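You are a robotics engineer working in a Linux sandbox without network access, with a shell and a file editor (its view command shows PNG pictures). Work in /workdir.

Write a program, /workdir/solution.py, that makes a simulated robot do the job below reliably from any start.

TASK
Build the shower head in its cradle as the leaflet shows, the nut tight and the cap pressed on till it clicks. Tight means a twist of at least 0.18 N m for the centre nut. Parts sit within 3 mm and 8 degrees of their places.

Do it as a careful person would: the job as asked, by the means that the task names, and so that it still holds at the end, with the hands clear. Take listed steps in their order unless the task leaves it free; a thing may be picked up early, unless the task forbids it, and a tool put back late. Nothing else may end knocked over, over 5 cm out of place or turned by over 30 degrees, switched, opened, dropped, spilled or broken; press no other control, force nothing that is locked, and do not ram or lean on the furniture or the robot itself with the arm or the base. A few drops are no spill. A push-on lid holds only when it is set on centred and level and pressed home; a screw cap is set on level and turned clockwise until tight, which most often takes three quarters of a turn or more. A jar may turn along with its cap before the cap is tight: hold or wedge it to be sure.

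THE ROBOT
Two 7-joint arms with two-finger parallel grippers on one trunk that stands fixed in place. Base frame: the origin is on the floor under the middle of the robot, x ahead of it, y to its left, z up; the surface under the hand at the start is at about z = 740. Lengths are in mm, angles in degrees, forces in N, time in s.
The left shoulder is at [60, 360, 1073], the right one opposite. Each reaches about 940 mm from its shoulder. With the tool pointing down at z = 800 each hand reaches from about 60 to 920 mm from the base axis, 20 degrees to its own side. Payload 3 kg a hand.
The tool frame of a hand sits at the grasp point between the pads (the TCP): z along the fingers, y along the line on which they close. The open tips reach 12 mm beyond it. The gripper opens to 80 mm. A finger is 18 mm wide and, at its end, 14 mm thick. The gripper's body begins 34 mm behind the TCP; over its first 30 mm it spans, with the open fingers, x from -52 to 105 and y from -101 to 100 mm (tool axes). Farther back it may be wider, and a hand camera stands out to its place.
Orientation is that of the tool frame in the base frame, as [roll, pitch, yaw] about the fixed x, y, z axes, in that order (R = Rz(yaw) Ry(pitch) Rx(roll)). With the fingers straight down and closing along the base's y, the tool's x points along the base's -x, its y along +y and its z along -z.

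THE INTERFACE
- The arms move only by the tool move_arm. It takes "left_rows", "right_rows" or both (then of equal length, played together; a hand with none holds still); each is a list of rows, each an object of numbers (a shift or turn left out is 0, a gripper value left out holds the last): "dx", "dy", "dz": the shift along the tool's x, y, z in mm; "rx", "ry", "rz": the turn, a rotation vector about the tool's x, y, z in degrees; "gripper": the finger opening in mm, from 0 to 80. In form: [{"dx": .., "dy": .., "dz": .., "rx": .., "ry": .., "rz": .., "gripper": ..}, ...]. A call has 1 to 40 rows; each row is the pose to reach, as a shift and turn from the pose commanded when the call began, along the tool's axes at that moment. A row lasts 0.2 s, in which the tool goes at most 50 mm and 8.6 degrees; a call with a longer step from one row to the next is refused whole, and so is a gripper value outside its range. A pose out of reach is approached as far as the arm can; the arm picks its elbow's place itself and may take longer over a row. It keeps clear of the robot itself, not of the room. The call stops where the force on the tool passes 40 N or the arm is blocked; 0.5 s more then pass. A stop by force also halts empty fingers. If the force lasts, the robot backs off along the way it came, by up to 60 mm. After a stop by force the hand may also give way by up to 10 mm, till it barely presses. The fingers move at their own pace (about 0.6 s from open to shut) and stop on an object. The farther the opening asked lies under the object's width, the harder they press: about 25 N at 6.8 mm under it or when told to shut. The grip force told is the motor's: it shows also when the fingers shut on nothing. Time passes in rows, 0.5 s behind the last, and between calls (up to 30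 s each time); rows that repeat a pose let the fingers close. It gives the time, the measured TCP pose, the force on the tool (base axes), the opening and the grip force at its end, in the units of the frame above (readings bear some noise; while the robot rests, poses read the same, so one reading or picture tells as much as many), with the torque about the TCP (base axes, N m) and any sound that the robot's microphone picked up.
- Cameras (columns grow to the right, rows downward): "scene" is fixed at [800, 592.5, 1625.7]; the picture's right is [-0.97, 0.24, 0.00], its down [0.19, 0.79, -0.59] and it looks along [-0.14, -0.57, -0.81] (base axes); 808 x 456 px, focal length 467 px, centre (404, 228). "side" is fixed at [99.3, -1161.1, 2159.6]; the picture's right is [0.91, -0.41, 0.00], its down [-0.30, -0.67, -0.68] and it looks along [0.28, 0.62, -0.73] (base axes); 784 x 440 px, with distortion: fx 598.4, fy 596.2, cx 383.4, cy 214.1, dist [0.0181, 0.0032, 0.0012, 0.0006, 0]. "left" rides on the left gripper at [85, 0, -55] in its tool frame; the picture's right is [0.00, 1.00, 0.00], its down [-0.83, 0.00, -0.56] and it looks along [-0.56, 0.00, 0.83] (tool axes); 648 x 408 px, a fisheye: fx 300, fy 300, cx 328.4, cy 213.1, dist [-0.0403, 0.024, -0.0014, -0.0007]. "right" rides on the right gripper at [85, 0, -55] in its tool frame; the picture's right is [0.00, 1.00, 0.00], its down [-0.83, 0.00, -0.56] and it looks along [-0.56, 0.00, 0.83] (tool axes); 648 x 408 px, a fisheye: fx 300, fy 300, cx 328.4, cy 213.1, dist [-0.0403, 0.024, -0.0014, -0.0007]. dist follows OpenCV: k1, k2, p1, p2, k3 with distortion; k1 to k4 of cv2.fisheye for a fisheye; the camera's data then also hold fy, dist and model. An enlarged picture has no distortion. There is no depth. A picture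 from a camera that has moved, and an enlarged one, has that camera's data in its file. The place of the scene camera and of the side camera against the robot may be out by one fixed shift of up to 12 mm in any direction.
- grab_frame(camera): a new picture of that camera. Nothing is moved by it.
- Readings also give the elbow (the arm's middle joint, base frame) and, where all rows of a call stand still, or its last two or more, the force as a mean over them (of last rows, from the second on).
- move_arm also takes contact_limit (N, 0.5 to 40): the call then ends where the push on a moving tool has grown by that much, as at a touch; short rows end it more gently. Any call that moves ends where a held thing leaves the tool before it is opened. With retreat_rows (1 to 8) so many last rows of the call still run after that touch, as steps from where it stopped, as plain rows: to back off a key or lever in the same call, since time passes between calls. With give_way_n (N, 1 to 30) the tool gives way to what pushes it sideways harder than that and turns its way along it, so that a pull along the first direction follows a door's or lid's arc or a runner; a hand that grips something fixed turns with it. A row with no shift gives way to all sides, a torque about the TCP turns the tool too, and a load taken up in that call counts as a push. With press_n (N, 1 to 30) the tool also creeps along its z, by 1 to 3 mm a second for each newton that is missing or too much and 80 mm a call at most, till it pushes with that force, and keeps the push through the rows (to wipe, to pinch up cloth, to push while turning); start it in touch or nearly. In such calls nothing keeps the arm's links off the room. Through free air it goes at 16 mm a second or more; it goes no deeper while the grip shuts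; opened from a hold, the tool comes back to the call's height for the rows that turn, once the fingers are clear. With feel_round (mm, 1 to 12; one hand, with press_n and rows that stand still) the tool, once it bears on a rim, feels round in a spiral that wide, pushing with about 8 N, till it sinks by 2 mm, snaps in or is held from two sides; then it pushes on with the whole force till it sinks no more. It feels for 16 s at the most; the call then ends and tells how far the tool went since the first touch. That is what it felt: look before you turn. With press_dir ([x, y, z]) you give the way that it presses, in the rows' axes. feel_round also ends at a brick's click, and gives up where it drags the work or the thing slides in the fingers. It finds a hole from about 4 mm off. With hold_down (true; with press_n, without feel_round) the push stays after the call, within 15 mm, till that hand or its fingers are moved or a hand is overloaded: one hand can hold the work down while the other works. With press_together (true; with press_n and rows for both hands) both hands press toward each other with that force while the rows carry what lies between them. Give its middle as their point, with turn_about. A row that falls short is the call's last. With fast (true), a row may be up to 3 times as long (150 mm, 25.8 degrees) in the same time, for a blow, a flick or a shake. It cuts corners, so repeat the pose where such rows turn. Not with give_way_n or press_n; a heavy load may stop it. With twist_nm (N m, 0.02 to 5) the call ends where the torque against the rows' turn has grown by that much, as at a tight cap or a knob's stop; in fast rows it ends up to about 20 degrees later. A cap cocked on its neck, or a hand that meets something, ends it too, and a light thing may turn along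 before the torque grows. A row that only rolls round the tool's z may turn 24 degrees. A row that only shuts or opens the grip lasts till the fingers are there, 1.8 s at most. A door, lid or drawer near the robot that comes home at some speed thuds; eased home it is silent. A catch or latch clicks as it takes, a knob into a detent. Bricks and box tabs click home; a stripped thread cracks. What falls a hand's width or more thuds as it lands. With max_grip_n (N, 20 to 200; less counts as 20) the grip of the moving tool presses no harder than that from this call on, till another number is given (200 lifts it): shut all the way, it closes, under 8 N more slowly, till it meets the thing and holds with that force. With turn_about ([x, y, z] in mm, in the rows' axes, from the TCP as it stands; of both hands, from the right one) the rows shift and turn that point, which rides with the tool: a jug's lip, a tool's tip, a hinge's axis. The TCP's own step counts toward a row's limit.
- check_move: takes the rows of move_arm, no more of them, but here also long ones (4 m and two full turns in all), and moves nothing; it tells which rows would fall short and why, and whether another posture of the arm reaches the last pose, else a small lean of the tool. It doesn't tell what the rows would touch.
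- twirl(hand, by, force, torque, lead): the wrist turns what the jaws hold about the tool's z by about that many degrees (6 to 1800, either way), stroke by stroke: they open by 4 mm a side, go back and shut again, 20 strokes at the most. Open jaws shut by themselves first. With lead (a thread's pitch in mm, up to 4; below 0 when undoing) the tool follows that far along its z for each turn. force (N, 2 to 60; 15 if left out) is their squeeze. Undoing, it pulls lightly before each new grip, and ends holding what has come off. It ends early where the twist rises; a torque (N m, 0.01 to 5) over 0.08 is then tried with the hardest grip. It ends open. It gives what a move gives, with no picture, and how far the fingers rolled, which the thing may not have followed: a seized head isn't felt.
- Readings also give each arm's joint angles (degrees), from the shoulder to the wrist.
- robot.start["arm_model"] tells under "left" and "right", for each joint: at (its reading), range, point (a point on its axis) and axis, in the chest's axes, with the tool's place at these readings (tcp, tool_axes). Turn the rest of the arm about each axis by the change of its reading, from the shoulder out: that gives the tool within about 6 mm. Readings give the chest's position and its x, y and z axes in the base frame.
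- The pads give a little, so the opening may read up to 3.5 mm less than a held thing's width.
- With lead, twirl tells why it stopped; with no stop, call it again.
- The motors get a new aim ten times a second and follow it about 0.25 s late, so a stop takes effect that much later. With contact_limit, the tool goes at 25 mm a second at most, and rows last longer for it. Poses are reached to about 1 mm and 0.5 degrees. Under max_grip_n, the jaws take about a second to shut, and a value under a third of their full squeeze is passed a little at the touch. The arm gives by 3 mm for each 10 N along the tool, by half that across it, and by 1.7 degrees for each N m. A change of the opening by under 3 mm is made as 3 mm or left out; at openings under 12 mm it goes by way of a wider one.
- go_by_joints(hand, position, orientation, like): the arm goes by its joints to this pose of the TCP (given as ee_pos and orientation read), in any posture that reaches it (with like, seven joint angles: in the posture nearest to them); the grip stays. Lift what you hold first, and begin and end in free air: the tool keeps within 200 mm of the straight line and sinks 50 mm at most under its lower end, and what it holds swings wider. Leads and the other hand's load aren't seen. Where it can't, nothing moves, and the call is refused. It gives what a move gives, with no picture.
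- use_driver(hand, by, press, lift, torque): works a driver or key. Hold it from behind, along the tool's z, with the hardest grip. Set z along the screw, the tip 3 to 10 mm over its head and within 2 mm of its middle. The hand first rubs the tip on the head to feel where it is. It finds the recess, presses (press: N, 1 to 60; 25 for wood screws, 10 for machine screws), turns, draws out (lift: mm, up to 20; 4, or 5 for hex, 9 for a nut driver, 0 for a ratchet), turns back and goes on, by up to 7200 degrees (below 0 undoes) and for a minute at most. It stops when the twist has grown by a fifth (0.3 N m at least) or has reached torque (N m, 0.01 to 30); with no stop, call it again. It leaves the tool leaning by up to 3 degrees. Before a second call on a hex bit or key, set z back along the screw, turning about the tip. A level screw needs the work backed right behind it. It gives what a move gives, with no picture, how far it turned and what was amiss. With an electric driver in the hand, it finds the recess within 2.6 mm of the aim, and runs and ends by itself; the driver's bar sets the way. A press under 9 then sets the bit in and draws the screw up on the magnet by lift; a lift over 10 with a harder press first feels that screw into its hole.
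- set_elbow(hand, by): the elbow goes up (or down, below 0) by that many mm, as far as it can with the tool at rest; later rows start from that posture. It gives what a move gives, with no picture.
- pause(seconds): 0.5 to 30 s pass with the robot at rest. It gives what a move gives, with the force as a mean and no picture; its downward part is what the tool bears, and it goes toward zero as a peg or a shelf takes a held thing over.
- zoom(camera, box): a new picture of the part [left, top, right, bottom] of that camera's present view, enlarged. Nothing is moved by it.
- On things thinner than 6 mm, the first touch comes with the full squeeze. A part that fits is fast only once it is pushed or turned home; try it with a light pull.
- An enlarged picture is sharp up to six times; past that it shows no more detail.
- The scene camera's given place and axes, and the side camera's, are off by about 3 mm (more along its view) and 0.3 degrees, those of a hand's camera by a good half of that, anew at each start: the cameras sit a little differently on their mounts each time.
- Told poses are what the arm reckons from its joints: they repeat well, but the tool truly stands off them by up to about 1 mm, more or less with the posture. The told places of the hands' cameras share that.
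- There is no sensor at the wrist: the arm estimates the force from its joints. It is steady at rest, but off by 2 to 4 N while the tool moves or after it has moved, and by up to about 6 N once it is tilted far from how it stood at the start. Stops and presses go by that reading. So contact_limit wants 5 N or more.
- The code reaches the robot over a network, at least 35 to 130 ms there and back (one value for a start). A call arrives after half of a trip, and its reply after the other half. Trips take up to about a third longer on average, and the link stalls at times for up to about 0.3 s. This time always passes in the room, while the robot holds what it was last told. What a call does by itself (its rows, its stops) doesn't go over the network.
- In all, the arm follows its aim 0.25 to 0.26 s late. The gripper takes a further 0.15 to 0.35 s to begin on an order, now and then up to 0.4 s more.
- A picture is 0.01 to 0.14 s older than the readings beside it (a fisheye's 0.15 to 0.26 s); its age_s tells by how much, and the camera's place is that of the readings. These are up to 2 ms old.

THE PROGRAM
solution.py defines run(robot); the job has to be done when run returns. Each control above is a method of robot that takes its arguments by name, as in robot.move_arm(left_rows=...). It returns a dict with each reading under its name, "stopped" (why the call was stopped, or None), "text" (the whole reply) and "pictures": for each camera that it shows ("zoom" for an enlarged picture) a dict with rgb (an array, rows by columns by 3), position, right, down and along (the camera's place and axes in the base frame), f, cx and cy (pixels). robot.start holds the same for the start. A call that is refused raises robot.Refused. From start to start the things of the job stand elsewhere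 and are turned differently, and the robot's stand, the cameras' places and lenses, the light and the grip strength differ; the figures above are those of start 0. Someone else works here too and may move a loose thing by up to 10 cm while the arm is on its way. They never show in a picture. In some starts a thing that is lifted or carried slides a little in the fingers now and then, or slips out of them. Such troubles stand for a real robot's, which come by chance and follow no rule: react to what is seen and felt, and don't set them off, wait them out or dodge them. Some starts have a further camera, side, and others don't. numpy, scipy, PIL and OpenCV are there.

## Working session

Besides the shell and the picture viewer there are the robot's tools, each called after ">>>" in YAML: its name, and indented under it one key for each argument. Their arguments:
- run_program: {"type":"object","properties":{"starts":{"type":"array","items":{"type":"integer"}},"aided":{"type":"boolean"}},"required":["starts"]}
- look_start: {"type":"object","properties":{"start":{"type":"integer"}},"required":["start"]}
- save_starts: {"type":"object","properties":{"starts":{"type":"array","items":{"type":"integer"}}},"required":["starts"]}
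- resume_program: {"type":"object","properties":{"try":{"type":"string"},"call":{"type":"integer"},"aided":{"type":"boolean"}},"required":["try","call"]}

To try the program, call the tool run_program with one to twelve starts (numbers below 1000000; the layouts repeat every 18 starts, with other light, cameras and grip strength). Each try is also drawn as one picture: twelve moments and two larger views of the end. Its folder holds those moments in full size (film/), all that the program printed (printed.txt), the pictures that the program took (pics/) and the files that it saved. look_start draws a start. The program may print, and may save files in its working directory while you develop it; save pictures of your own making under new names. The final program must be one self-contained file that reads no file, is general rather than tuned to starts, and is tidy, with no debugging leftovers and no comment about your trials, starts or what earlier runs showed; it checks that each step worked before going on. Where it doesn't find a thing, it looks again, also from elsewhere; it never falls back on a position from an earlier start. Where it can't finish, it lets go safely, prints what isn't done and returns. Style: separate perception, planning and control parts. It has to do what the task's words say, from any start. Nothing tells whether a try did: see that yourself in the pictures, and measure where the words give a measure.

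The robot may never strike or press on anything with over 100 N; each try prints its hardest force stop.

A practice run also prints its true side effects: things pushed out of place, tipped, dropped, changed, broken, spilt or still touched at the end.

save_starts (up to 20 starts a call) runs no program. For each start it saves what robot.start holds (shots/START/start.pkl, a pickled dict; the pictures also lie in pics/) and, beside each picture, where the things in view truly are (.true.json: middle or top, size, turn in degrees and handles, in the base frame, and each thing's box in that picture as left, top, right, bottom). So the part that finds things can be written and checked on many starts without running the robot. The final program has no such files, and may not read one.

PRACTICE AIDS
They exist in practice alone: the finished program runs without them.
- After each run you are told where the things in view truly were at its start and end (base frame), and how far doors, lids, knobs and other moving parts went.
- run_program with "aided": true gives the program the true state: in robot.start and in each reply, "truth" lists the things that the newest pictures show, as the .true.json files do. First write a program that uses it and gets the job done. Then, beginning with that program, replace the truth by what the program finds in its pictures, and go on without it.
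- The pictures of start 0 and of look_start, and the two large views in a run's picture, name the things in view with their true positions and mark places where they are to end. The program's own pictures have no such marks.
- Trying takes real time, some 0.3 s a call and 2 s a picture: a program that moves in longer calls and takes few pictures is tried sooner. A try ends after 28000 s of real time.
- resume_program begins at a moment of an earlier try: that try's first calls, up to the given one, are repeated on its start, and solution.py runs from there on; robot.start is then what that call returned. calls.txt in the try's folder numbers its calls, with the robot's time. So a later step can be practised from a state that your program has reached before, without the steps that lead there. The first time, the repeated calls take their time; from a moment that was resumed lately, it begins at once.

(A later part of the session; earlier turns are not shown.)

```bash
cd /workdir && cat dev/src/10_base.py dev/src/20_models.py
```

```text
"""Assemble a shower head in its cradle with a two-armed robot.

Sections: geometry, part models, perception, planning, control, the job.
Lengths are in mm, angles in degrees, forces in N.  A pose is a 4 x 4 matrix;
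the frame of a part lies in the middle of its underside, z along its axis.
"""
import math
from dataclasses import dataclass, field

import cv2
import numpy as np
from scipy import ndimage
from scipy.optimize import least_squares
from scipy.spatial.transform import Rotation


# ------------------------------------------------------------------ geometry

UP = np.array([0.0, 0.0, 1.0])


def pose(position=(0, 0, 0), rotation=None):
    matrix = np.eye(4)
    matrix[:3, 3] = position
    if rotation is not None:
        matrix[:3, :3] = rotation
    return matrix


def turn(vector):
    """Rotation matrix of a rotation vector."""
    return Rotation.from_rotvec(np.array(vector, float), degrees=True).as_matrix()


def turn_vector(rotation):
    return Rotation.from_matrix(rotation).as_rotvec(degrees=True)


def inverse(frame):
    return pose(-frame[:3, :3].T @ frame[:3, 3], frame[:3, :3].T)


def apply(frame, points):
    return np.asarray(points, float) @ frame[:3, :3].T + frame[:3, 3]


def shifted(frame, shift):
    return pose(shift) @ frame


def raised(frame, height):
    return shifted(frame, UP * height)


def upright(position, yaw=0.0):
    return pose(position, turn(UP * yaw))


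def wrap(angle, period=360.0):
    return (angle + period / 2) % period - period / 2


def heading(vector):
    return math.degrees(math.atan2(vector[1], vector[0]))


def direction(angle):
    return np.array([math.cos(math.radians(angle)), math.sin(math.radians(angle)), 0.0])


def yaw_of(frame):
    return heading(frame[:3, 0])


def tilt_of(frame):
    return math.degrees(math.acos(np.clip(frame[2, 2], -1, 1)))


def apart(a, b):
    """Horizontal distance between the origins of two poses."""
    return float(np.linalg.norm(a[:2, 3] - b[:2, 3]))


def pointing(yaw, lean=0.0):
    """Tool rotation with the fingers down, the hand camera facing `yaw`,
    and the fingers swung toward `yaw` by `lean`."""
    return turn(UP * yaw) @ turn([0, -lean, 0]) @ np.diag([-1.0, 1.0, -1.0])


# --------------------------------------------------------------- part models

POD_CIRCLE = 46.0       # radius on which the six sockets and holes lie
FLOOR, LEDGE, RIM, SHOULDER, POST_TOP = 49.0, 61.0, 75.0, 94.8, 106.0   # heights in the housing
CARRIER_PLATE = 3.5     # thickness of the carrier under its sockets


@dataclass(eq=False)
class Model:
    """A part as a body of revolution; all figures are (radius, height)."""
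    name: str
    tint: str
    profile: list                               # outline of the solid
    edges: list                                 # circles that show as edges
    walls: list = field(default_factory=list)   # (radius, low, high) silhouettes
    sixfold: list = field(default_factory=list)  # circles round each socket or hole
    sockets: tuple = None                       # six raised rings
    grip: tuple = None                          # gripped wall's radius, finger tips' height
    grip_low: float = 1.2                       # lowest height that leaning tips may have
    by_wall: bool = False                       # a ring that is pinched by its wall

    CELL = 0.2

    def __post_init__(self):
        corners = np.array(self.profile, float)
        self.radius, self.height = corners.max(axis=0)
        self.bore = corners[:, 0].min()
        self.large = self.radius > 50
        cells = np.round(corners / self.CELL).astype(np.int32)
        solid = np.zeros(cells.max(axis=0)[::-1] + 3, np.uint8)
        cv2.fillPoly(solid, [cells], 1)
        self._core = cv2.erode(solid, np.ones((5, 5), np.uint8)).astype(bool)
        self._tops = np.where(solid.any(axis=0),
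                              (len(solid) - 1 - solid[::-1].argmax(axis=0)) * self.CELL, -np.inf)

    def encloses(self, points):
        """Which points of the part's frame lie well inside it."""
        column = (np.hypot(points[..., 0], points[..., 1]) / self.CELL).astype(int)
        row = np.floor(points[..., 2] / self.CELL).astype(int)
        rows, columns = self._core.shape
        return (row >= 0) & self._core[np.clip(row, 0, rows - 1), np.minimum(column, columns - 1)]

    def top(self, radius):
        """Height of the upper surface at these radii; minus infinity beside the part."""
        return self._tops[np.minimum((radius / self.CELL).astype(int), len(self._tops) - 1)]

    def outline(self, eye):
        """Points and tangents of the edges, for an eye given in the part's frame."""
        circles = [(np.zeros(3), *edge) for edge in self.edges]
        circles += [(POD_CIRCLE * direction(angle), *edge)
                    for edge in self.sixfold for angle in range(0, 360, 60)]
        points, tangents = [], []
        for centre, radius, height in circles:
            count = int(np.clip(2.5 * radius, 20, 110)) if centre.any() else int(np.clip(4 * radius, 40, 110))
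            angles = np.arange(count) * (2 * np.pi / count)
            out = np.stack([np.cos(angles), np.sin(angles), 0 * angles], axis=1)
            points.append(centre + radius * out + height * UP)
            tangents.append(np.cross(UP, out))
        distance = np.hypot(eye[0], eye[1])
        for radius, low, high in self.walls:
            if distance > 2 * radius:
                heights = np.arange(low + 0.7, high - 0.5, max(0.8, (high - low) / 24))
                for side in (-1, 1):
                    angle = heading(eye) + side * math.degrees(math.acos(radius / distance))
                    points.append(radius * direction(angle) + np.outer(heights, UP))
                    tangents.append(np.tile(UP, (len(heights), 1)))
        return np.concatenate(points), np.concatenate(tangents)


def ring(inner, outer, height):
    return [(inner, 0), (outer, 0), (outer, height), (inner, height)]


def pod(name, tint):
    return Model(name, tint, [(0, 0), (14, 0), (14, 10), (11.8, 10), (11.8, 18), (10, 20), (0, 20)],
                 edges=[(13.9, 0.4), (13.9, 10), (11.7, 18), (9.9, 20)],
                 walls=[(13.9, 0, 10), (11.7, 11, 18)], grip=(11.8, 11.5), grip_low=11.0)


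HOUSING = Model(
    "housing", "pale",
    [(0, 0), (82, 0), (82, 5), (66, 5), (66, 45), (78, 45), (78, RIM), (74.4, RIM), (74.4, LEDGE),
     (65.9, LEDGE), (65.9, FLOOR), (6, FLOOR), (6, SHOULDER), (4.8, SHOULDER), (4.8, 103.5),
     (4, POST_TOP), (0, POST_TOP)],
    edges=[(77.95, RIM - 0.35), (74.4, RIM), (65.9, LEDGE), (4, POST_TOP)],
    walls=[(6, FLOOR + 4, SHOULDER - 1)])
STRAINER = Model("strainer", "pale", ring(6.5, 17, 9),
                 edges=[(6.5, 9), (17, 8.55), (17, 0.3), (6.5, 0)], grip=(17, 2.5))
LIMITER = Model("flow limiter", "green", ring(6.5, 12.5, 8.5),
                edges=[(6.5, 8.5), (12.5, 8.1), (12.5, 0.3), (6.5, 0)],
                walls=[(12.5, 0, 8)], grip=(12.5, 2.0))
SEAL = Model("seal", "dark", ring(66.4, 73.1, 5.6),
             edges=[(66.4, 5.6), (73.1, 5.1), (66.4, 0.2), (73.1, 0.4)], grip=(69.75, 1.2), by_wall=True)
CARRIER = Model(
    "pod carrier", "pale",
    [(6.7, 0), (73.5, 0), (73.5, CARRIER_PLATE), (12, CARRIER_PLATE), (12, 14), (11, 15), (6.7, 15)],
    edges=[(73.5, 3.1), (73.5, 0.3), (6.7, 15), (12, 13.9)],
    sixfold=[(4.9, 3.7), (14.6, 7.9), (16.5, 7.4)], sockets=(16.5, 8.0), grip=(12, 9.0), grip_low=5.0)
RAIN_POD, MIST_POD = pod("rain pod", "blue"), pod("mist pod", "orange")
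TURBINE = Model("turbine", "red", [(12.5, 0), (24, 0), (24, 1.2), (16.5, 1.2), (16.5, 9.3), (12.5, 9.3)],
                edges=[(12.5, 9.3), (16.5, 8.9), (24, 0.4), (12.5, 0)], grip=(24, 2.5))
FACE = Model(
    "spray face", "pale",
    [(74.5, 0), (78, 0), (78, 10), (19, 10), (19, 18.5), (18, 19.7), (6.7, 19.7), (6.7, 7), (74.5, 7)],
    edges=[(78, 8.8), (77.3, 10), (6.7, 19.7), (19, 18.5), (18, 19.7)],
    sixfold=[(12.6, 10)], grip=(19, 11.5), grip_low=11.2)
NUT = Model("centre nut", "brass", ring(5.4, 15, 12), edges=[(5.4, 12), (15, 11.5), (15, 0.4)], grip=(15, 2.0))
CAP = Model("trim cap", "dark", [(15.3, 0), (19, 0), (19, 14), (16.9, 16), (0, 16), (0, 13), (15.3, 13)],
            edges=[(19, 14), (16.9, 16), (18.7, 0.3)], walls=[(18.7, 0, 10)], grip=(19, 4.0))


@dataclass(eq=False)
class Thing:
    model: Model
    pose: np.ndarray

    @property
    def middle(self):
        return apply(self.pose, UP * self.model.height / 2)

    def encloses(self, points):
        return self.model.encloses(apply(inverse(self.pose), points))

    def top(self, places):
        """Height of the upper surface over horizontal places."""
        offsets = places - self.middle[:2]
        slope = offsets @ self.pose[:2, 2] / self.pose[2, 2]
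        heights = self.model.top(np.linalg.norm(offsets, axis=-1))
        if self.model.sockets:
            radius, height = self.model.sockets
            for angle in range(0, 360, 60):
                centre = apply(self.pose, POD_CIRCLE * direction(angle))[:2]
                heights[np.linalg.norm(places - centre, axis=-1) < radius] = height
        return self.pose[2, 3] - slope + heights


@dataclass
class Gripper:
    """Fingers and palm at a tool pose, as far as they hide things from the camera."""
    pose: np.ndarray
    opening: float

    def encloses(self, points):
        x, y, z = np.moveaxis(apply(inverse(self.pose), points), -1, 0)
        out = np.abs(y) - self.opening / 2
        finger = (np.abs(x) < 11) & (z < 13) & (out > -1.2) & (out < np.clip(10 - z, 15.5, 29))
        return finger | ((np.abs(x) < 33) & (z < -33))
```

```bash
cd /workdir && cat dev/src/30_fit.py dev/src/35_calib.py dev/src/40_detect.py
```

```text
# ---------------------------------------------------------------- perception

class View:
    """A picture with the pose and the lens of its camera."""

    def __init__(self, picture, frame):
        self.rgb = np.asarray(picture["rgb"])
        self.frame = frame
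        self.eye = frame[:3, 3]
        self.focal = np.array([picture["f"], picture.get("fy", picture["f"])], float)
        self.centre = np.array([picture["cx"], picture["cy"]], float)
        self.model = picture.get("model")
        self.distortion = picture.get("dist")
        self.size = np.array(self.rgb.shape[1::-1])
        self._gradients = {}

    def project(self, points):
        local = (np.asarray(points, float) - self.eye) @ self.frame[:3, :3]
        depth = local[..., 2:]
        if self.model == "fisheye":
            radius = np.maximum(np.linalg.norm(local[..., :2], axis=-1, keepdims=True), 1e-9)
            angle = np.arctan2(radius, depth)
            bent = angle * np.polyval([*self.distortion[3::-1], 1.0], angle ** 2)
            plane = local[..., :2] * bent / radius
        else:
            plane = local[..., :2] / np.maximum(depth, 1e-3)
        return plane * self.focal + self.centre

    def contains(self, pixels, margin=3):
        return np.all((pixels > margin) & (pixels < self.size - 1 - margin), axis=-1)

    def scale(self, point):
        """Pixels per mm at a point."""
        return self.focal[0] / max(np.linalg.norm(point - self.eye), 1.0)

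    def edge_strength(self, pixels, normals, blur):
        """Contrast across the normals, less the contrast along the edge."""
        blur = round(blur, 1)
        if blur not in self._gradients:
            smooth = cv2.GaussianBlur(np.sqrt(self.rgb.astype(np.float32) / 255 + 0.02), (0, 0), blur)
            self._gradients[blur] = [cv2.Sobel(smooth, -1, *axis) * (blur / 8)
                                     for axis in ((1, 0), (0, 1))]
        gx, gy = (sample(image, pixels) for image in self._gradients[blur])
        nx, ny = normals[..., :1], normals[..., 1:]
        across = np.linalg.norm(gx * nx + gy * ny, axis=-1)
        along = np.linalg.norm(gx * ny - gy * nx, axis=-1)
        return np.maximum(across - 1.5 * along, 0.0)


def sample(image, pixels):
    """Interpolated values of an image at an array of pixel places of any shape."""
    flat = np.asarray(pixels, np.float32).reshape(-1, 2)
    count, width = len(flat), 1024
    flat = np.pad(flat, ((0, -count % width + width), (0, 0))).reshape(-1, width, 2)
    values = cv2.remap(image, flat, None, cv2.INTER_LINEAR)
    return values.reshape(-1, *image.shape[2:])[:count].reshape(*pixels.shape[:-1], *image.shape[2:])


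def visible_outline(view, thing, blockers):
    """The edge points and tangents of a thing that nothing hides, in its own frame."""
    points, tangents = thing.model.outline(apply(inverse(thing.pose), view.eye))
    places = apply(thing.pose, points)
    seen = view.contains(view.project(places), margin=6)
    rays = view.eye - places[seen]
    rays /= np.linalg.norm(rays, axis=1, keepdims=True)
    steps = np.concatenate([np.arange(0.8, 20, 0.8), np.arange(20, 170, 1.6)])
    steps = steps[steps < np.linalg.norm(view.eye - thing.middle) - 10]
    paths = places[seen, None] + steps[:, None] * rays[:, None]
    hidden = np.zeros(len(paths), bool)
    for blocker in [thing, *blockers]:
        hidden |= blocker.encloses(paths).any(axis=1)
    seen[seen] = ~hidden
    return points[seen], tangents[seen]


@dataclass
class Fit:
    pose: np.ndarray
    support: float      # share of the visible outline that lies on edges of the picture
    count: int          # number of visible outline points


class EdgeFit:
    """Finds the pose of a thing by laying its outline on the edges of a picture.

    `spread` is the doubt about the guess: shifts along and turns about `axes`.
    """
    BLURS = np.array([1.0, 1.5, 2.3, 3.5, 5.5, 8.0])
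    FAINT = 0.004       # weakest contrast that counts as an edge

    def __init__(self, view, thing, spread, blockers=(), axes=np.eye(3)):
        self.view, self.thing, self.blockers, self.axes = view, thing, blockers, axes
        self.spread = np.maximum(np.array(spread, float), 1e-3)
        self.scale = view.scale(thing.middle)

    def solve(self):
        change = np.zeros(6)
        for improve in (self._search, self._polish):
            moved = Thing(self.thing.model, self._poses(change[None])[0])
            self.points, self.tangents = visible_outline(self.view, moved, self.blockers)
            if len(self.points) < 15:
                return Fit(self.thing.pose, 0.0, 0)
            change = improve(change)
        tolerance = max(1.3, 0.22 * self.scale)
        offsets, strengths, _ = self._nearest_edges(change, 2.5 * tolerance)
        support = np.mean((np.abs(offsets) < tolerance) & (strengths > self.FAINT))
        return Fit(self._poses(change[None])[0], float(support), len(self.points))

    def _poses(self, changes):
        changes = changes * self.spread
        turns = turn(changes[:, 3:] @ self.axes.T)
        middle, guess = self.thing.middle, self.thing.pose
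        poses = np.tile(np.eye(4), (len(changes), 1, 1))
        poses[:, :3, :3] = turns @ guess[:3, :3]
        poses[:, :3, 3] = middle + changes[:, :3] @ self.axes.T + turns @ (guess[:3, 3] - middle)
        return poses

    def _pixels(self, changes, points):
        poses = self._poses(changes)
        return self.view.project(points @ poses[:, :3, :3].transpose(0, 2, 1) + poses[:, None, :3, 3])

    def _normals(self, change):
        along = (self._pixels(change[None], self.points + 0.05 * self.tangents)
                 - self._pixels(change[None], self.points))[0]
        along /= np.linalg.norm(along, axis=1, keepdims=True) + 1e-12
        return along[:, ::-1] * [1, -1]

    def _search(self, mean):
        """Cross-entropy search, from a blurred picture to a sharp one."""
        random = np.random.default_rng(0)
        covariance = np.eye(6)
        chosen = slice(None, None, max(1, len(self.points) // 220))
        for stage in range(14):
            changes = random.multivariate_normal(mean, covariance, 900 if stage == 0 else 260)
            changes[0] = mean
            pixels, normals = self._pixels(changes, self.points[chosen]), self._normals(mean)[chosen]
            scatter = np.sqrt(np.mean(np.sum((pixels - pixels[0]) * normals, axis=-1) ** 2))
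            if scatter < 0.6:
                break
            blur = self.BLURS[np.abs(self.BLURS - scatter / 3.5).argmin()]
            strength = self.view.edge_strength(pixels, normals, blur)
            scores = np.mean(strength / (strength + 0.02), axis=1) - 0.002 * np.sum(changes ** 2, axis=1)
            best = changes[np.argsort(-scores)[:24]]
            weights = np.log(25 / np.arange(1, 25))
            mean = np.average(best, axis=0, weights=weights)
            covariance = 0.8 * np.cov(best.T, aweights=weights) + 0.2 * covariance
        return mean

    def _nearest_edges(self, change, reach):
        pixels, normals = self._pixels(change[None], self.points)[0], self._normals(change)
        steps = np.linspace(-reach, reach, 2 * int(4 * reach) + 1)
        strength = self.view.edge_strength(pixels[:, None] + steps[:, None] * normals[:, None],
                                           normals[:, None], 1.0)
        strength = ndimage.gaussian_filter1d(strength, 1.5, axis=1, mode="nearest")
        peaks = np.zeros_like(strength)
        inner = strength[:, 1:-1]
        peaks[:, 1:-1] = inner * ((inner >= strength[:, :-2]) & (inner > strength[:, 2:]))
        best = np.argmax(peaks * np.exp(-2 * (steps / reach) ** 2), axis=1)
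        return steps[best], peaks[np.arange(len(best)), best], normals

    def _polish(self, change):
        """Gauss-Newton steps toward the nearest edges."""
        noise = max(0.7, 0.1 * self.scale)
        for reach in noise * np.array([5, 4, 3, 3, 3]):
            offsets, strengths, normals = self._nearest_edges(change, reach)
            pixels = self._pixels(np.vstack([change, change + 1e-3 * np.eye(6)]), self.points)
            slopes = np.sum((pixels[1:] - pixels[0]) * normals, axis=-1).T / 1e-3
            weights = strengths ** 2 / (strengths ** 2 + (2 * self.FAINT) ** 2)
            weights = weights / (noise ** 2 + offsets ** 2) * min(1.0, 40 / len(offsets))
            change = change + np.linalg.solve(slopes.T @ (weights[:, None] * slopes) + np.eye(6),
                                              slopes.T @ (weights * offsets) - change)
        return change


def camera_frame(picture):
    axes = np.array([picture["right"], picture["down"], picture["along"]], float).T
    return pose(picture["position"], Rotation.from_matrix(axes).as_matrix())


def calibrate(mount, sightings):
    """Corrects the told camera mount from sightings of the housing.

    A sighting is the tool's pose and the housing's pose in the camera's frame.
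    Gives the mount, the housing's pose and the worst mismatch that is left.
    """
    marks = np.outer([RIM - 10, POST_TOP], UP)

    def corrected(values):
        return mount @ pose(values[:3], turn(values[3:6]))

    def mismatch(values):
        return np.concatenate([apply(tool @ corrected(values) @ seen, marks) - (values[6:] + marks)
                               for tool, seen in sightings]).ravel()

    def residuals(values):
        return np.concatenate([mismatch(values) / 0.3, values[:3] / 4.0, values[3:6] / 0.2])

    tool, seen = sightings[0]
    values = least_squares(residuals, [*np.zeros(6), *(tool @ mount @ seen)[:3, 3]], loss="soft_l1").x
    return corrected(values), pose(values[6:]), np.abs(mismatch(values)).max()


# Log brightness, redness and blueness against the table top: mean and spread.
TINTS = {
    "table": ((-0.10, 0.01, -0.01), (0.40, 0.055, 0.065)),
    "pale": ((0.50, 0.19, -0.23), (0.30, 0.06, 0.07)),
    "dark": ((-0.65, 0.16, -0.19), (0.25, 0.06, 0.07)),
    "green": ((-0.06, -0.44, -0.66), (0.35, 0.17, 0.17)),
    "blue": ((0.10, -0.34, 0.23), (0.35, 0.10, 0.08)),
    "red": ((-0.21, 0.95, -0.27), (0.35, 0.27, 0.12)),
    "brass": ((0.00, 0.35, -0.90), (0.45, 0.075, 0.20)),
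    "orange": ((0.12, 0.65, -1.03), (0.35, 0.10, 0.18)),
    "wood": ((0.22, 0.39, -0.52), (0.30, 0.06, 0.08)),
}


def colour_features(rgb):
    red, green, blue = np.moveaxis(np.log(cv2.GaussianBlur(rgb.astype(np.float32), (0, 0), 0.8) + 6), -1, 0)
    return np.stack([(red + green + blue) / 3, red - green, blue - green], axis=-1)


def table_colour(features, seed=None):
    """The commonest colour among the features, or the one nearest to the seed."""
    colour = np.median(features, axis=0) if seed is None else seed
    for _ in range(3):
        near = np.linalg.norm((features - colour)[:, 1:], axis=1) < 0.09
        if near.sum() > 200:
            colour = np.median(features[near], axis=0)
    return colour


def tint_shares(features):
    """How likely each tint is, for features that are taken against the table."""
    likelihoods = []
    for mean, spread in TINTS.values():
        distance = np.sum(((features - np.float32(mean)) / np.float32(spread)) ** 2, axis=-1)
        likelihoods.append((1 + distance / 8) ** -5.5 / np.prod(spread, dtype=np.float32))
    likelihoods = np.stack(likelihoods, axis=-1)
    return likelihoods / likelihoods.sum(axis=-1, keepdims=True)


class TopView:
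    """The tints of the work area as seen from above, put together from hand pictures."""
    CELL, CORNER, SHAPE = 2.0, np.array([260.0, -680.0]), (420, 680)
    PLACES = np.moveaxis(np.indices(SHAPE), 0, -1) * CELL + CORNER

    def __init__(self, views, table):
        self.views, self.table = views, table
        self._layers = {}
        self._shares = []
        for view in views:
            features = colour_features(view.rgb)
            pixels, weights = self._footprint(view, 0)
            colour = table_colour(sample(features, pixels[weights > 0.1]))
            self._shares.append(tint_shares(features - colour).astype(np.float32))

    def _footprint(self, view, height):
        points = np.dstack([self.PLACES, np.full(self.SHAPE, self.table + height)])
        local = (points - view.eye) @ view.frame[:3, :3]
        pixels = view.project(points)
        clear = (view.contains(pixels) & (local[..., 1] < 0.22 * local[..., 2])     # short of the fingers
                 & (np.hypot(local[..., 0], local[..., 1]) < 1.5 * local[..., 2]))  # within the lens
        steepness = (view.eye[2] - points[..., 2]) / np.linalg.norm(local, axis=-1)
        return pixels, clear * steepness ** 10

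    def layer(self, height):
        """The share of each tint, and the cells that were seen, for things of this height."""
        if height not in self._layers:
            total, weight = np.zeros((*self.SHAPE, len(TINTS)), np.float32), np.zeros(self.SHAPE, np.float32)
            for view, shares in zip(self.views, self._shares):
                pixels, weights = self._footprint(view, height)
                seen = weights > 0
                columns, rows = np.round(pixels[seen]).astype(int).T
                total[seen] += shares[rows, columns] * weights[seen, None]
                weight += weights
            shares = np.moveaxis(total / np.maximum(weight, 1e-9)[..., None], -1, 0)
            self._layers[height] = dict(zip(TINTS, shares)), weight > 0.01
        return self._layers[height]

    def ring_mean(self, values, seen, inner, outer):
        """For each cell, the mean of the values seen in a ring round it."""
        reach = math.ceil(outer / self.CELL)
        radii = self.CELL * np.hypot(*np.mgrid[-reach:reach + 1, -reach:reach + 1])
        kernel = np.float32((radii >= inner) & (radii <= outer))
        total, count = (cv2.filter2D(np.float32(image), -1, kernel / kernel.sum(), borderType=cv2.BORDER_CONSTANT)
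                        for image in (values * seen, seen))
        return total / np.maximum(count, 0.75)

    def peaks(self, scores, least, spacing):
        """Places of the best scores, the best first."""
        scores, found = cv2.GaussianBlur(scores, (0, 0), 0.8), []
        while scores.max() > least and len(found) < 6:
            place = self.PLACES[np.unravel_index(scores.argmax(), self.SHAPE)]
            found.append((place, float(scores.max())))
            scores[self.disc(place, spacing)] = 0
        return found

    def disc(self, place, radius):
        return np.sum((self.PLACES - place[:2]) ** 2, axis=-1) < radius ** 2

    def candidates(self, model, allowed=True):
        """Where the model's tint fills its shape and not its surroundings."""
        height = {HOUSING: RIM, SEAL: 14}.get(model, 12 if model.height > 14 else 7)
        shares, seen = self.layer(height)
        own, radius = shares[model.tint], model.radius
        if model is SEAL:
            scores = self.ring_mean(own, seen, 66, 74) - np.maximum(self.ring_mean(own, seen, 48, 58),
                                                                    self.ring_mean(own, seen, 82, 90))
        elif model.large:
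            own = own + shares["dark"]
            scores = self.ring_mean(own, seen, 0.8 * radius, radius - 2) - self.ring_mean(own, seen, radius + 2, radius + 12)
            scores = np.minimum(scores, self.ring_mean(own, seen, 12, 30))
        else:
            scores = (self.ring_mean(own, seen, model.bore, 0.9 * radius)
                      - self.ring_mean(own, seen, radius + 5, radius + 12))
        return self.peaks(scores * allowed, 0.3, 1.5 * radius)

    def hole_yaw(self, place):
        """The turn of the six holes or sockets of a disc."""
        shares, _ = self.layer(12)
        angles = np.radians(np.arange(0, 360, 3))
        circle = np.stack([np.cos(angles), np.sin(angles)], axis=1)
        cells = (place + np.multiply.outer(POD_CIRCLE + np.array([-3, 0, 3]), circle) - self.CORNER) / self.CELL
        pale = sample(np.ascontiguousarray(shares["pale"]), cells[..., ::-1]).mean(axis=0)
        return math.degrees(np.angle(np.sum(-pale * np.exp(6j * angles)))) / 6

    def confirm(self, model, place, blockers):
        """Fits a large thing's outline in the picture that shows it best."""
        height = 0 if model is HOUSING else 5
        guess = Thing(model, upright([*place, self.table + height], self.hole_yaw(place) if model.sixfold else 0))
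        rim = [guess.middle + model.radius * direction(angle) for angle in range(0, 360, 30)]

        def worth(view):
            pixels = view.project(rim)
            shown = np.mean(view.contains(pixels) & (pixels[:, 1] < view.centre[1] + 0.25 * view.focal[1]))
            return shown ** 2 * view.scale(guess.middle)

        spread = [5, 5, 6, 0.3, 0.3, 0] if model is HOUSING else [4, 4, 5, 4, 4, 3 * bool(model.sixfold)]
        return max((EdgeFit(view, guess, spread, blockers).solve()
                    for view in sorted(self.views, key=worth)[-2:]),
                   key=lambda fit: fit.support * min(fit.count, 250))

    def find_housing(self):
        fits = [self.confirm(HOUSING, place, []) for place, _ in self.candidates(HOUSING)[:3]]
        best = max(fits, key=lambda fit: fit.support, default=None)
        return Thing(HOUSING, pose(best.pose[:3, 3])) if best and best.support > 0.6 else None

    def hidden_by(self, thing, height):
        """The cells at which some picture shows this thing in place of what lies there."""
        hidden = self.disc(thing.middle, thing.model.radius + 5)
        for view in self.views:
            if np.linalg.norm((view.eye - thing.middle)[:2]) < 330:
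                for level in (0.35, 0.7):
                    point = apply(thing.pose, level * thing.model.height * UP)
                    spread = (view.eye[2] - self.table - height) / (view.eye[2] - point[2])
                    hidden |= self.disc(view.eye + spread * (point - view.eye), spread * thing.model.radius + 4)
        return hidden

    def bulk(self, things):
        """The cells of wide pale things that are no parts, such as the leaflet."""
        shares, seen = self.layer(7)
        other = seen & (shares["table"] < 0.5)
        for thing in things:
            other &= ~self.disc(thing.middle, thing.model.radius * (1.5 if thing.model is HOUSING else 1.1))
        square = np.ones((33, 33), np.uint8)
        return cv2.morphologyEx(cv2.morphologyEx(np.uint8(other), cv2.MORPH_CLOSE, square[:3, :3]),
                                cv2.MORPH_OPEN, square).astype(bool)

    def find_parts(self, wanted, housing):
        """The loose parts in view, for a list of the models that are still to be fitted."""
        beside = ~self.disc(housing.middle, HOUSING.radius + 8)
        options = []
        for model in [model for model in (SEAL, CARRIER, FACE) if model in wanted]:
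            for place, _ in self.candidates(model, ~self.disc(housing.middle, 110))[:3]:
                fit = self.confirm(model, place, [housing])
                if fit.support > 0.55 and fit.count > 100:
                    options.append((fit.support, Thing(model, fit.pose)))
        things = []
        for _, thing in sorted(options, key=lambda option: -option[0]):
            if all(other.model is not thing.model and apart(other.pose, thing.pose) > 40 for other in things):
                things.append(thing)
        beside &= ~cv2.dilate(np.uint8(self.bulk([housing, *things])), np.ones((9, 9), np.uint8)).astype(bool)
        for thing in things:
            if thing.model is not SEAL:
                beside &= ~self.disc(thing.middle, thing.model.radius - 10)
        for model in dict.fromkeys(wanted):
            if not model.large:
                for place, score in self.candidates(model, beside)[:wanted.count(model)]:
                    things.append(Thing(model, pose([*place, self.table])))
                    things[-1].score = score
        return things
```

```bash
cd /workdir && cat dev/src/50_plan.py dev/src/55_grasp.py dev/src/60_control.py dev/hooks.py
```

```text
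# ------------------------------------------------------------------ planning

class Arm:
    """What an arm reaches, and how its wrist gets from one pose to another."""
    STRETCH = 708.0                 # usable distance from shoulder to wrist
    HAND, WRIST_OFFSET = 207.0, 88.0
    ROLL_RANGE = 150.0              # usable roll of the last joint to either side of its middle

    def __init__(self, shoulder):
        self.shoulder = shoulder
        self.side = np.sign(shoulder[1])

    def bearing(self, point):
        return heading(point - self.shoulder)

    def neutral_yaw(self, point):
        """The tool's yaw with the last joint in the middle of its range."""
        return self.bearing(point) - 45.0 * self.side

    def yaw(self, tool):
        """The way the camera faces, counted so that the last joint never wraps."""
        flat = Rotation.align_vectors([-UP], [tool[:3, 2]])[0].apply(-tool[:3, 0])
        neutral = self.neutral_yaw(tool[:3, 3])
        return neutral + wrap(heading(flat) - neutral)

    def stretch(self, tool):
        axis = tool[:3, 2]
        out = tool[:3, 3] - self.HAND * axis - self.shoulder
        radial = out - (out @ axis) * axis
        return np.linalg.norm(out - self.WRIST_OFFSET * radial / np.linalg.norm(radial))

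    def reaches(self, tool):
        roll = self.yaw(tool) - self.neutral_yaw(tool[:3, 3])
        return abs(roll) < self.ROLL_RANGE and 230 < self.stretch(tool) < self.STRETCH

    def line(self, start, end, shift, angle):
        """Poses on the straight way, at most `shift` mm and `angle` degrees apart."""
        spin = self.yaw(end) - self.yaw(start)
        swing = turn_vector(turn(-spin * UP) @ end[:3, :3] @ start[:3, :3].T)
        way = end[:3, 3] - start[:3, 3]
        count = max(1, math.ceil(max(np.linalg.norm(way) / shift,
                                     np.linalg.norm(swing + spin * UP) / angle * 1.03)))
        return [pose(start[:3, 3] + share * way,
                     turn(share * spin * UP) @ turn(share * swing) @ start[:3, :3])
                for share in np.arange(1, count + 1) / count]


def box_points(x, y, z, spacing):
    """Points on the faces of a box."""
    axes = [np.linspace(low, high, math.ceil((high - low) / spacing) + 1) for low, high in (x, y, z)]
    points = np.stack(np.meshgrid(*axes, indexing="ij"), axis=-1)
    on_face = np.ones(points.shape[:3], bool)
    on_face[1:-1, 1:-1, 1:-1] = False
    return points[on_face]


HAND_BODY = np.vstack([
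    box_points((-30, 30), (-102, 102), (-110, -34), 8),     # palm
    box_points((-52, -28), (-18, 18), (-82, -42), 8),       # cable box
    box_points((74, 116), (-17, 17), (-86, -46), 8),        # camera
    box_points((30, 74), (-6, 6), (-96, -70), 8),           # camera strut
    box_points((-55, 55), (-90, 90), (-230, -110), 20)])    # wrist


def finger_points(closed, opened):
    """Points of both fingers on their way between two openings."""
    one = np.vstack([box_points((-9, 9), (closed / 2, opened / 2 + 14), (-8, 12), 3),
                     box_points((-10, 10), (closed / 2 + 6, opened / 2 + 21), (-17, -8), 4),
                     box_points((-11, 11), (closed / 2 + 12, opened / 2 + 28), (-34, -17), 4)])
    return np.vstack([one, one * [1, -1, 1]])


class Terrain:
    """Heights of all that stands on the table, on a millimetre grid."""
    CORNER, SHAPE = np.array([150, -760]), (1150, 1520)
    MARGINS = (1, 2, 4, 7, 12)

    def __init__(self, table):
        self.table = table
        self.heights = np.full(self.SHAPE, -1000.0, np.float32)
        self._widened = {}

    def window(self, centre, radius):
        """The cells round a point, and their places."""
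        low = np.clip(np.floor(centre[:2] - radius - self.CORNER), 0, self.SHAPE).astype(int)
        high = np.clip(np.ceil(centre[:2] + radius - self.CORNER) + 1, 0, self.SHAPE).astype(int)
        places = np.moveaxis(np.mgrid[low[0]:high[0], low[1]:high[1]], 0, -1) + self.CORNER
        return self.heights[low[0]:high[0], low[1]:high[1]], places

    def add(self, thing):
        cells, places = self.window(thing.pose[:3, 3], thing.model.radius + 2)
        cells[:] = np.maximum(cells, thing.top(places))

    def clearance(self, points):
        """The widest margin by which a set of points (the last axes) clears everything."""
        cell = np.clip(np.round(points[..., :2]).astype(int) - self.CORNER, 0, np.subtract(self.SHAPE, 1))
        clear = np.zeros(points.shape[:-2])
        for margin in self.MARGINS:
            if margin not in self._widened:
                disc = cv2.getStructuringElement(cv2.MORPH_ELLIPSE, (2 * margin + 1,) * 2)
                self._widened[margin] = cv2.dilate(self.heights, disc)
            gap = points[..., 2] - self._widened[margin][cell[..., 0], cell[..., 1]]
            clear[gap.min(axis=-1) > min(0.5 * margin, 1.5)] = margin
        return clear


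# ------------------------------------------------------------------- control

class Hand:
    """One arm with its gripper and camera."""
    ROW_SHIFT, ROW_TURN, MAX_ROWS = 45.0, 8.0, 36

    def __init__(self, robot, name):
        self.robot, self.name = robot, name
        self._read(robot.start)
        self.lens = robot.start["pictures"][name]
        self.mount = inverse(self.pose) @ camera_frame(self.lens)
        shoulder = np.add(robot.start["chest position"], robot.start["arm_model"][name]["point"][0])
        self.arm = Arm(shoulder)

    def _read(self, reply):
        self.reply = reply
        self.pose = pose(reply[f"{self.name}_ee_pos"], Rotation.from_euler(
            "xyz", reply[f"{self.name}_orientation"], degrees=True).as_matrix())
        self.opening = float(reply[f"{self.name}_gripper_width"])
        self.force = np.array(reply[f"{self.name}_wrist_force"], float)
        self.torque = np.array(reply[f"{self.name}_wrist_torque"], float)

    @property
    def gripper(self):
        return Gripper(self.pose, self.opening)

    # pictures

    def look(self):
        picture = self.robot.grab_frame(camera=self.name)["pictures"][self.name]
        return View(picture, self.pose @ self.mount)

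    def zoom(self, point, radius):
        """An enlarged picture of what lies within `radius` of a point."""
        whole = View(self.lens, self.pose @ self.mount)
        ray = (point - whole.eye) / np.linalg.norm(point - whole.eye)
        across = np.cross(whole.frame[:3, 1], ray)
        sides = np.array([across, np.cross(ray, across)])
        sides *= radius / np.linalg.norm(sides, axis=1, keepdims=True)
        pixels = whole.project(point + np.vstack([sides, -sides]))
        middle = np.clip((pixels.min(axis=0) + pixels.max(axis=0)) / 2, 30, whole.size - 30)
        half = np.maximum(np.ptp(pixels, axis=0) / 2, 40)
        box = np.concatenate([np.maximum(middle - half, 0), np.minimum(middle + half, whole.size)])
        reply = self.robot.zoom(camera=self.name, box=[int(round(edge)) for edge in box])
        return View(reply["pictures"]["zoom"], whole.frame)

    # motion

    def _rows(self, poses, opening=None):
        rows = []
        for target in poses:
            step = inverse(self.pose) @ target
            values = np.concatenate([step[:3, 3], turn_vector(step[:3, :3])])
            row = dict(zip(("dx", "dy", "dz", "rx", "ry", "rz"), np.round(values, 3).tolist()))
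            if opening is not None:
                row["gripper"] = float(np.clip(opening, 0, 80))
            rows.append(row)
        return rows

    def follow(self, poses, opening=None, **options):
        """Plays the poses in one call; gives the reason if it was stopped."""
        rows = {f"{self.name}_rows": self._rows(poses, opening)}
        self._read(self.robot.move_arm(**rows, **options))
        return self.reply["stopped"]

    def move(self, *targets, opening=None, step=ROW_SHIFT, rest=1, **options):
        """Goes straight through the targets; gives the reason if it was stopped."""
        path = [self.pose]
        for target in targets:
            path += self.arm.line(path[-1], target, step, self.ROW_TURN)
        path = path[1:] + [path[-1]] * rest
        while path:
            count = 1
            while (count < min(len(path), self.MAX_ROWS) and np.linalg.norm(
                    turn_vector(self.pose[:3, :3].T @ path[count][:3, :3])) < 160):
                count += 1
            stopped = self.follow(path[:count], opening, **options)
            if stopped:
                return stopped
            path = path[count:]
        return None

    def set_opening(self, opening):
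        return self.follow([self.pose] * 4, opening)


# ================= DEV ONLY =================
import pickle as _pk, os as _os, sys as _sys, traceback as _tb
np.set_printoptions(precision=2, suppress=True, linewidth=200)
_LOG = open('log.txt', 'w')
def log(*a):
    print(*a, file=_LOG); _LOG.flush()
_STD = ('t:', 'left_', 'right_', 'chest', 'left joints', 'right joints')
class _Proxy:
    def __init__(s, robot):
        s._r = robot; s.start = robot.start; s.Refused = robot.Refused; s.n = 0; s.truth = {}; s.last = robot.start; s.t = 0
    def __getattr__(s, name):
        f = getattr(s._r, name)
        def call(**kw):
            s.n += 1
            try: r = f(**kw)
            except s.Refused as e:
                log('#%d %s REFUSED %s' % (s.n, name, e)); raise
            if 'truth' in r: s.truth = r['truth']
            if name in ('zoom', 'grab_frame'): return r
            s.last = r; s.t = r.get('t', s.t)
            h = kw.get('hand') or ('left' if 'left_rows' in kw else 'right')
            rows = kw.get(h + '_rows')
            o = {k: v for k, v in kw.items() if not k.endswith('_rows') and k != 'hand'}
            extra = ' | '.join(l for l in r['text'].split('\n') if not l.startswith(_STD))
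            if name == 'check_move':
                if 'fall short' in extra: log('#%d check %s' % (s.n, extra))
                return r
            log('#%d t=%s %s %s n=%s g=%s %s -> %s %s F%s T%s w=%s gf=%s %s' % (s.n, r.get('t'), h[0].upper(), name if name != 'move_arm' else '', len(rows) if rows else '', rows[-1].get('gripper', '') if rows else '', o or '',
                r.get(h + '_ee_pos'), r.get(h + '_orientation'), r.get(h + '_wrist_force'), r.get(h + '_wrist_torque'), r.get(h + '_gripper_width'), r.get(h + '_grasp_force'), extra))
            return r
        return call
_PROXY = [None]; _FITS = []
_solve = EdgeFit.solve
def _solve_logged(self):
    f = _solve(self); n = _PROXY[0].n if _PROXY[0] else 0; k = len(_FITS); _FITS.append(1)
    m = self.thing.model
    log('   fit%d #%d %s %s tilt %.1f yaw %.1f sup %.2f n %d (moved %s)' % (k, n, m.name, f.pose[:3, 3], tilt_of(f.pose), yaw_of(f.pose), f.support, f.count, f.pose[:3, 3] - self.thing.pose[:3, 3]))
    _os.makedirs('fits', exist_ok=True)
    im = (255 * (self.view.rgb[..., ::-1] / 255.) ** 0.7).astype(np.uint8).copy()
    if f.count:
        for u in self.view.project(apply(f.pose, self.points)):
            cv2.circle(im, (int(u[0] * 16), int(u[1] * 16)), 14, (0, 255, 0) if f.support > .55 else (0, 0, 255), -1, cv2.LINE_AA, 4)
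    im = cv2.rotate(im, cv2.ROTATE_180).copy()
    cv2.putText(im, '%d #%d %s %.2f' % (k, n, m.name, f.support), (5, 22), 0, .7, (0, 255, 255), 2)
    cv2.imwrite('fits/%03d.jpg' % k, im)
    return f
EdgeFit.solve = _solve_logged
_main = globals().get('run')
def run(robot):
    _PROXY[0] = p = _Proxy(robot)
    try:
        (globals().get('experiment') or _main)(p)
    except Exception:
        log(_tb.format_exc()); raise
```

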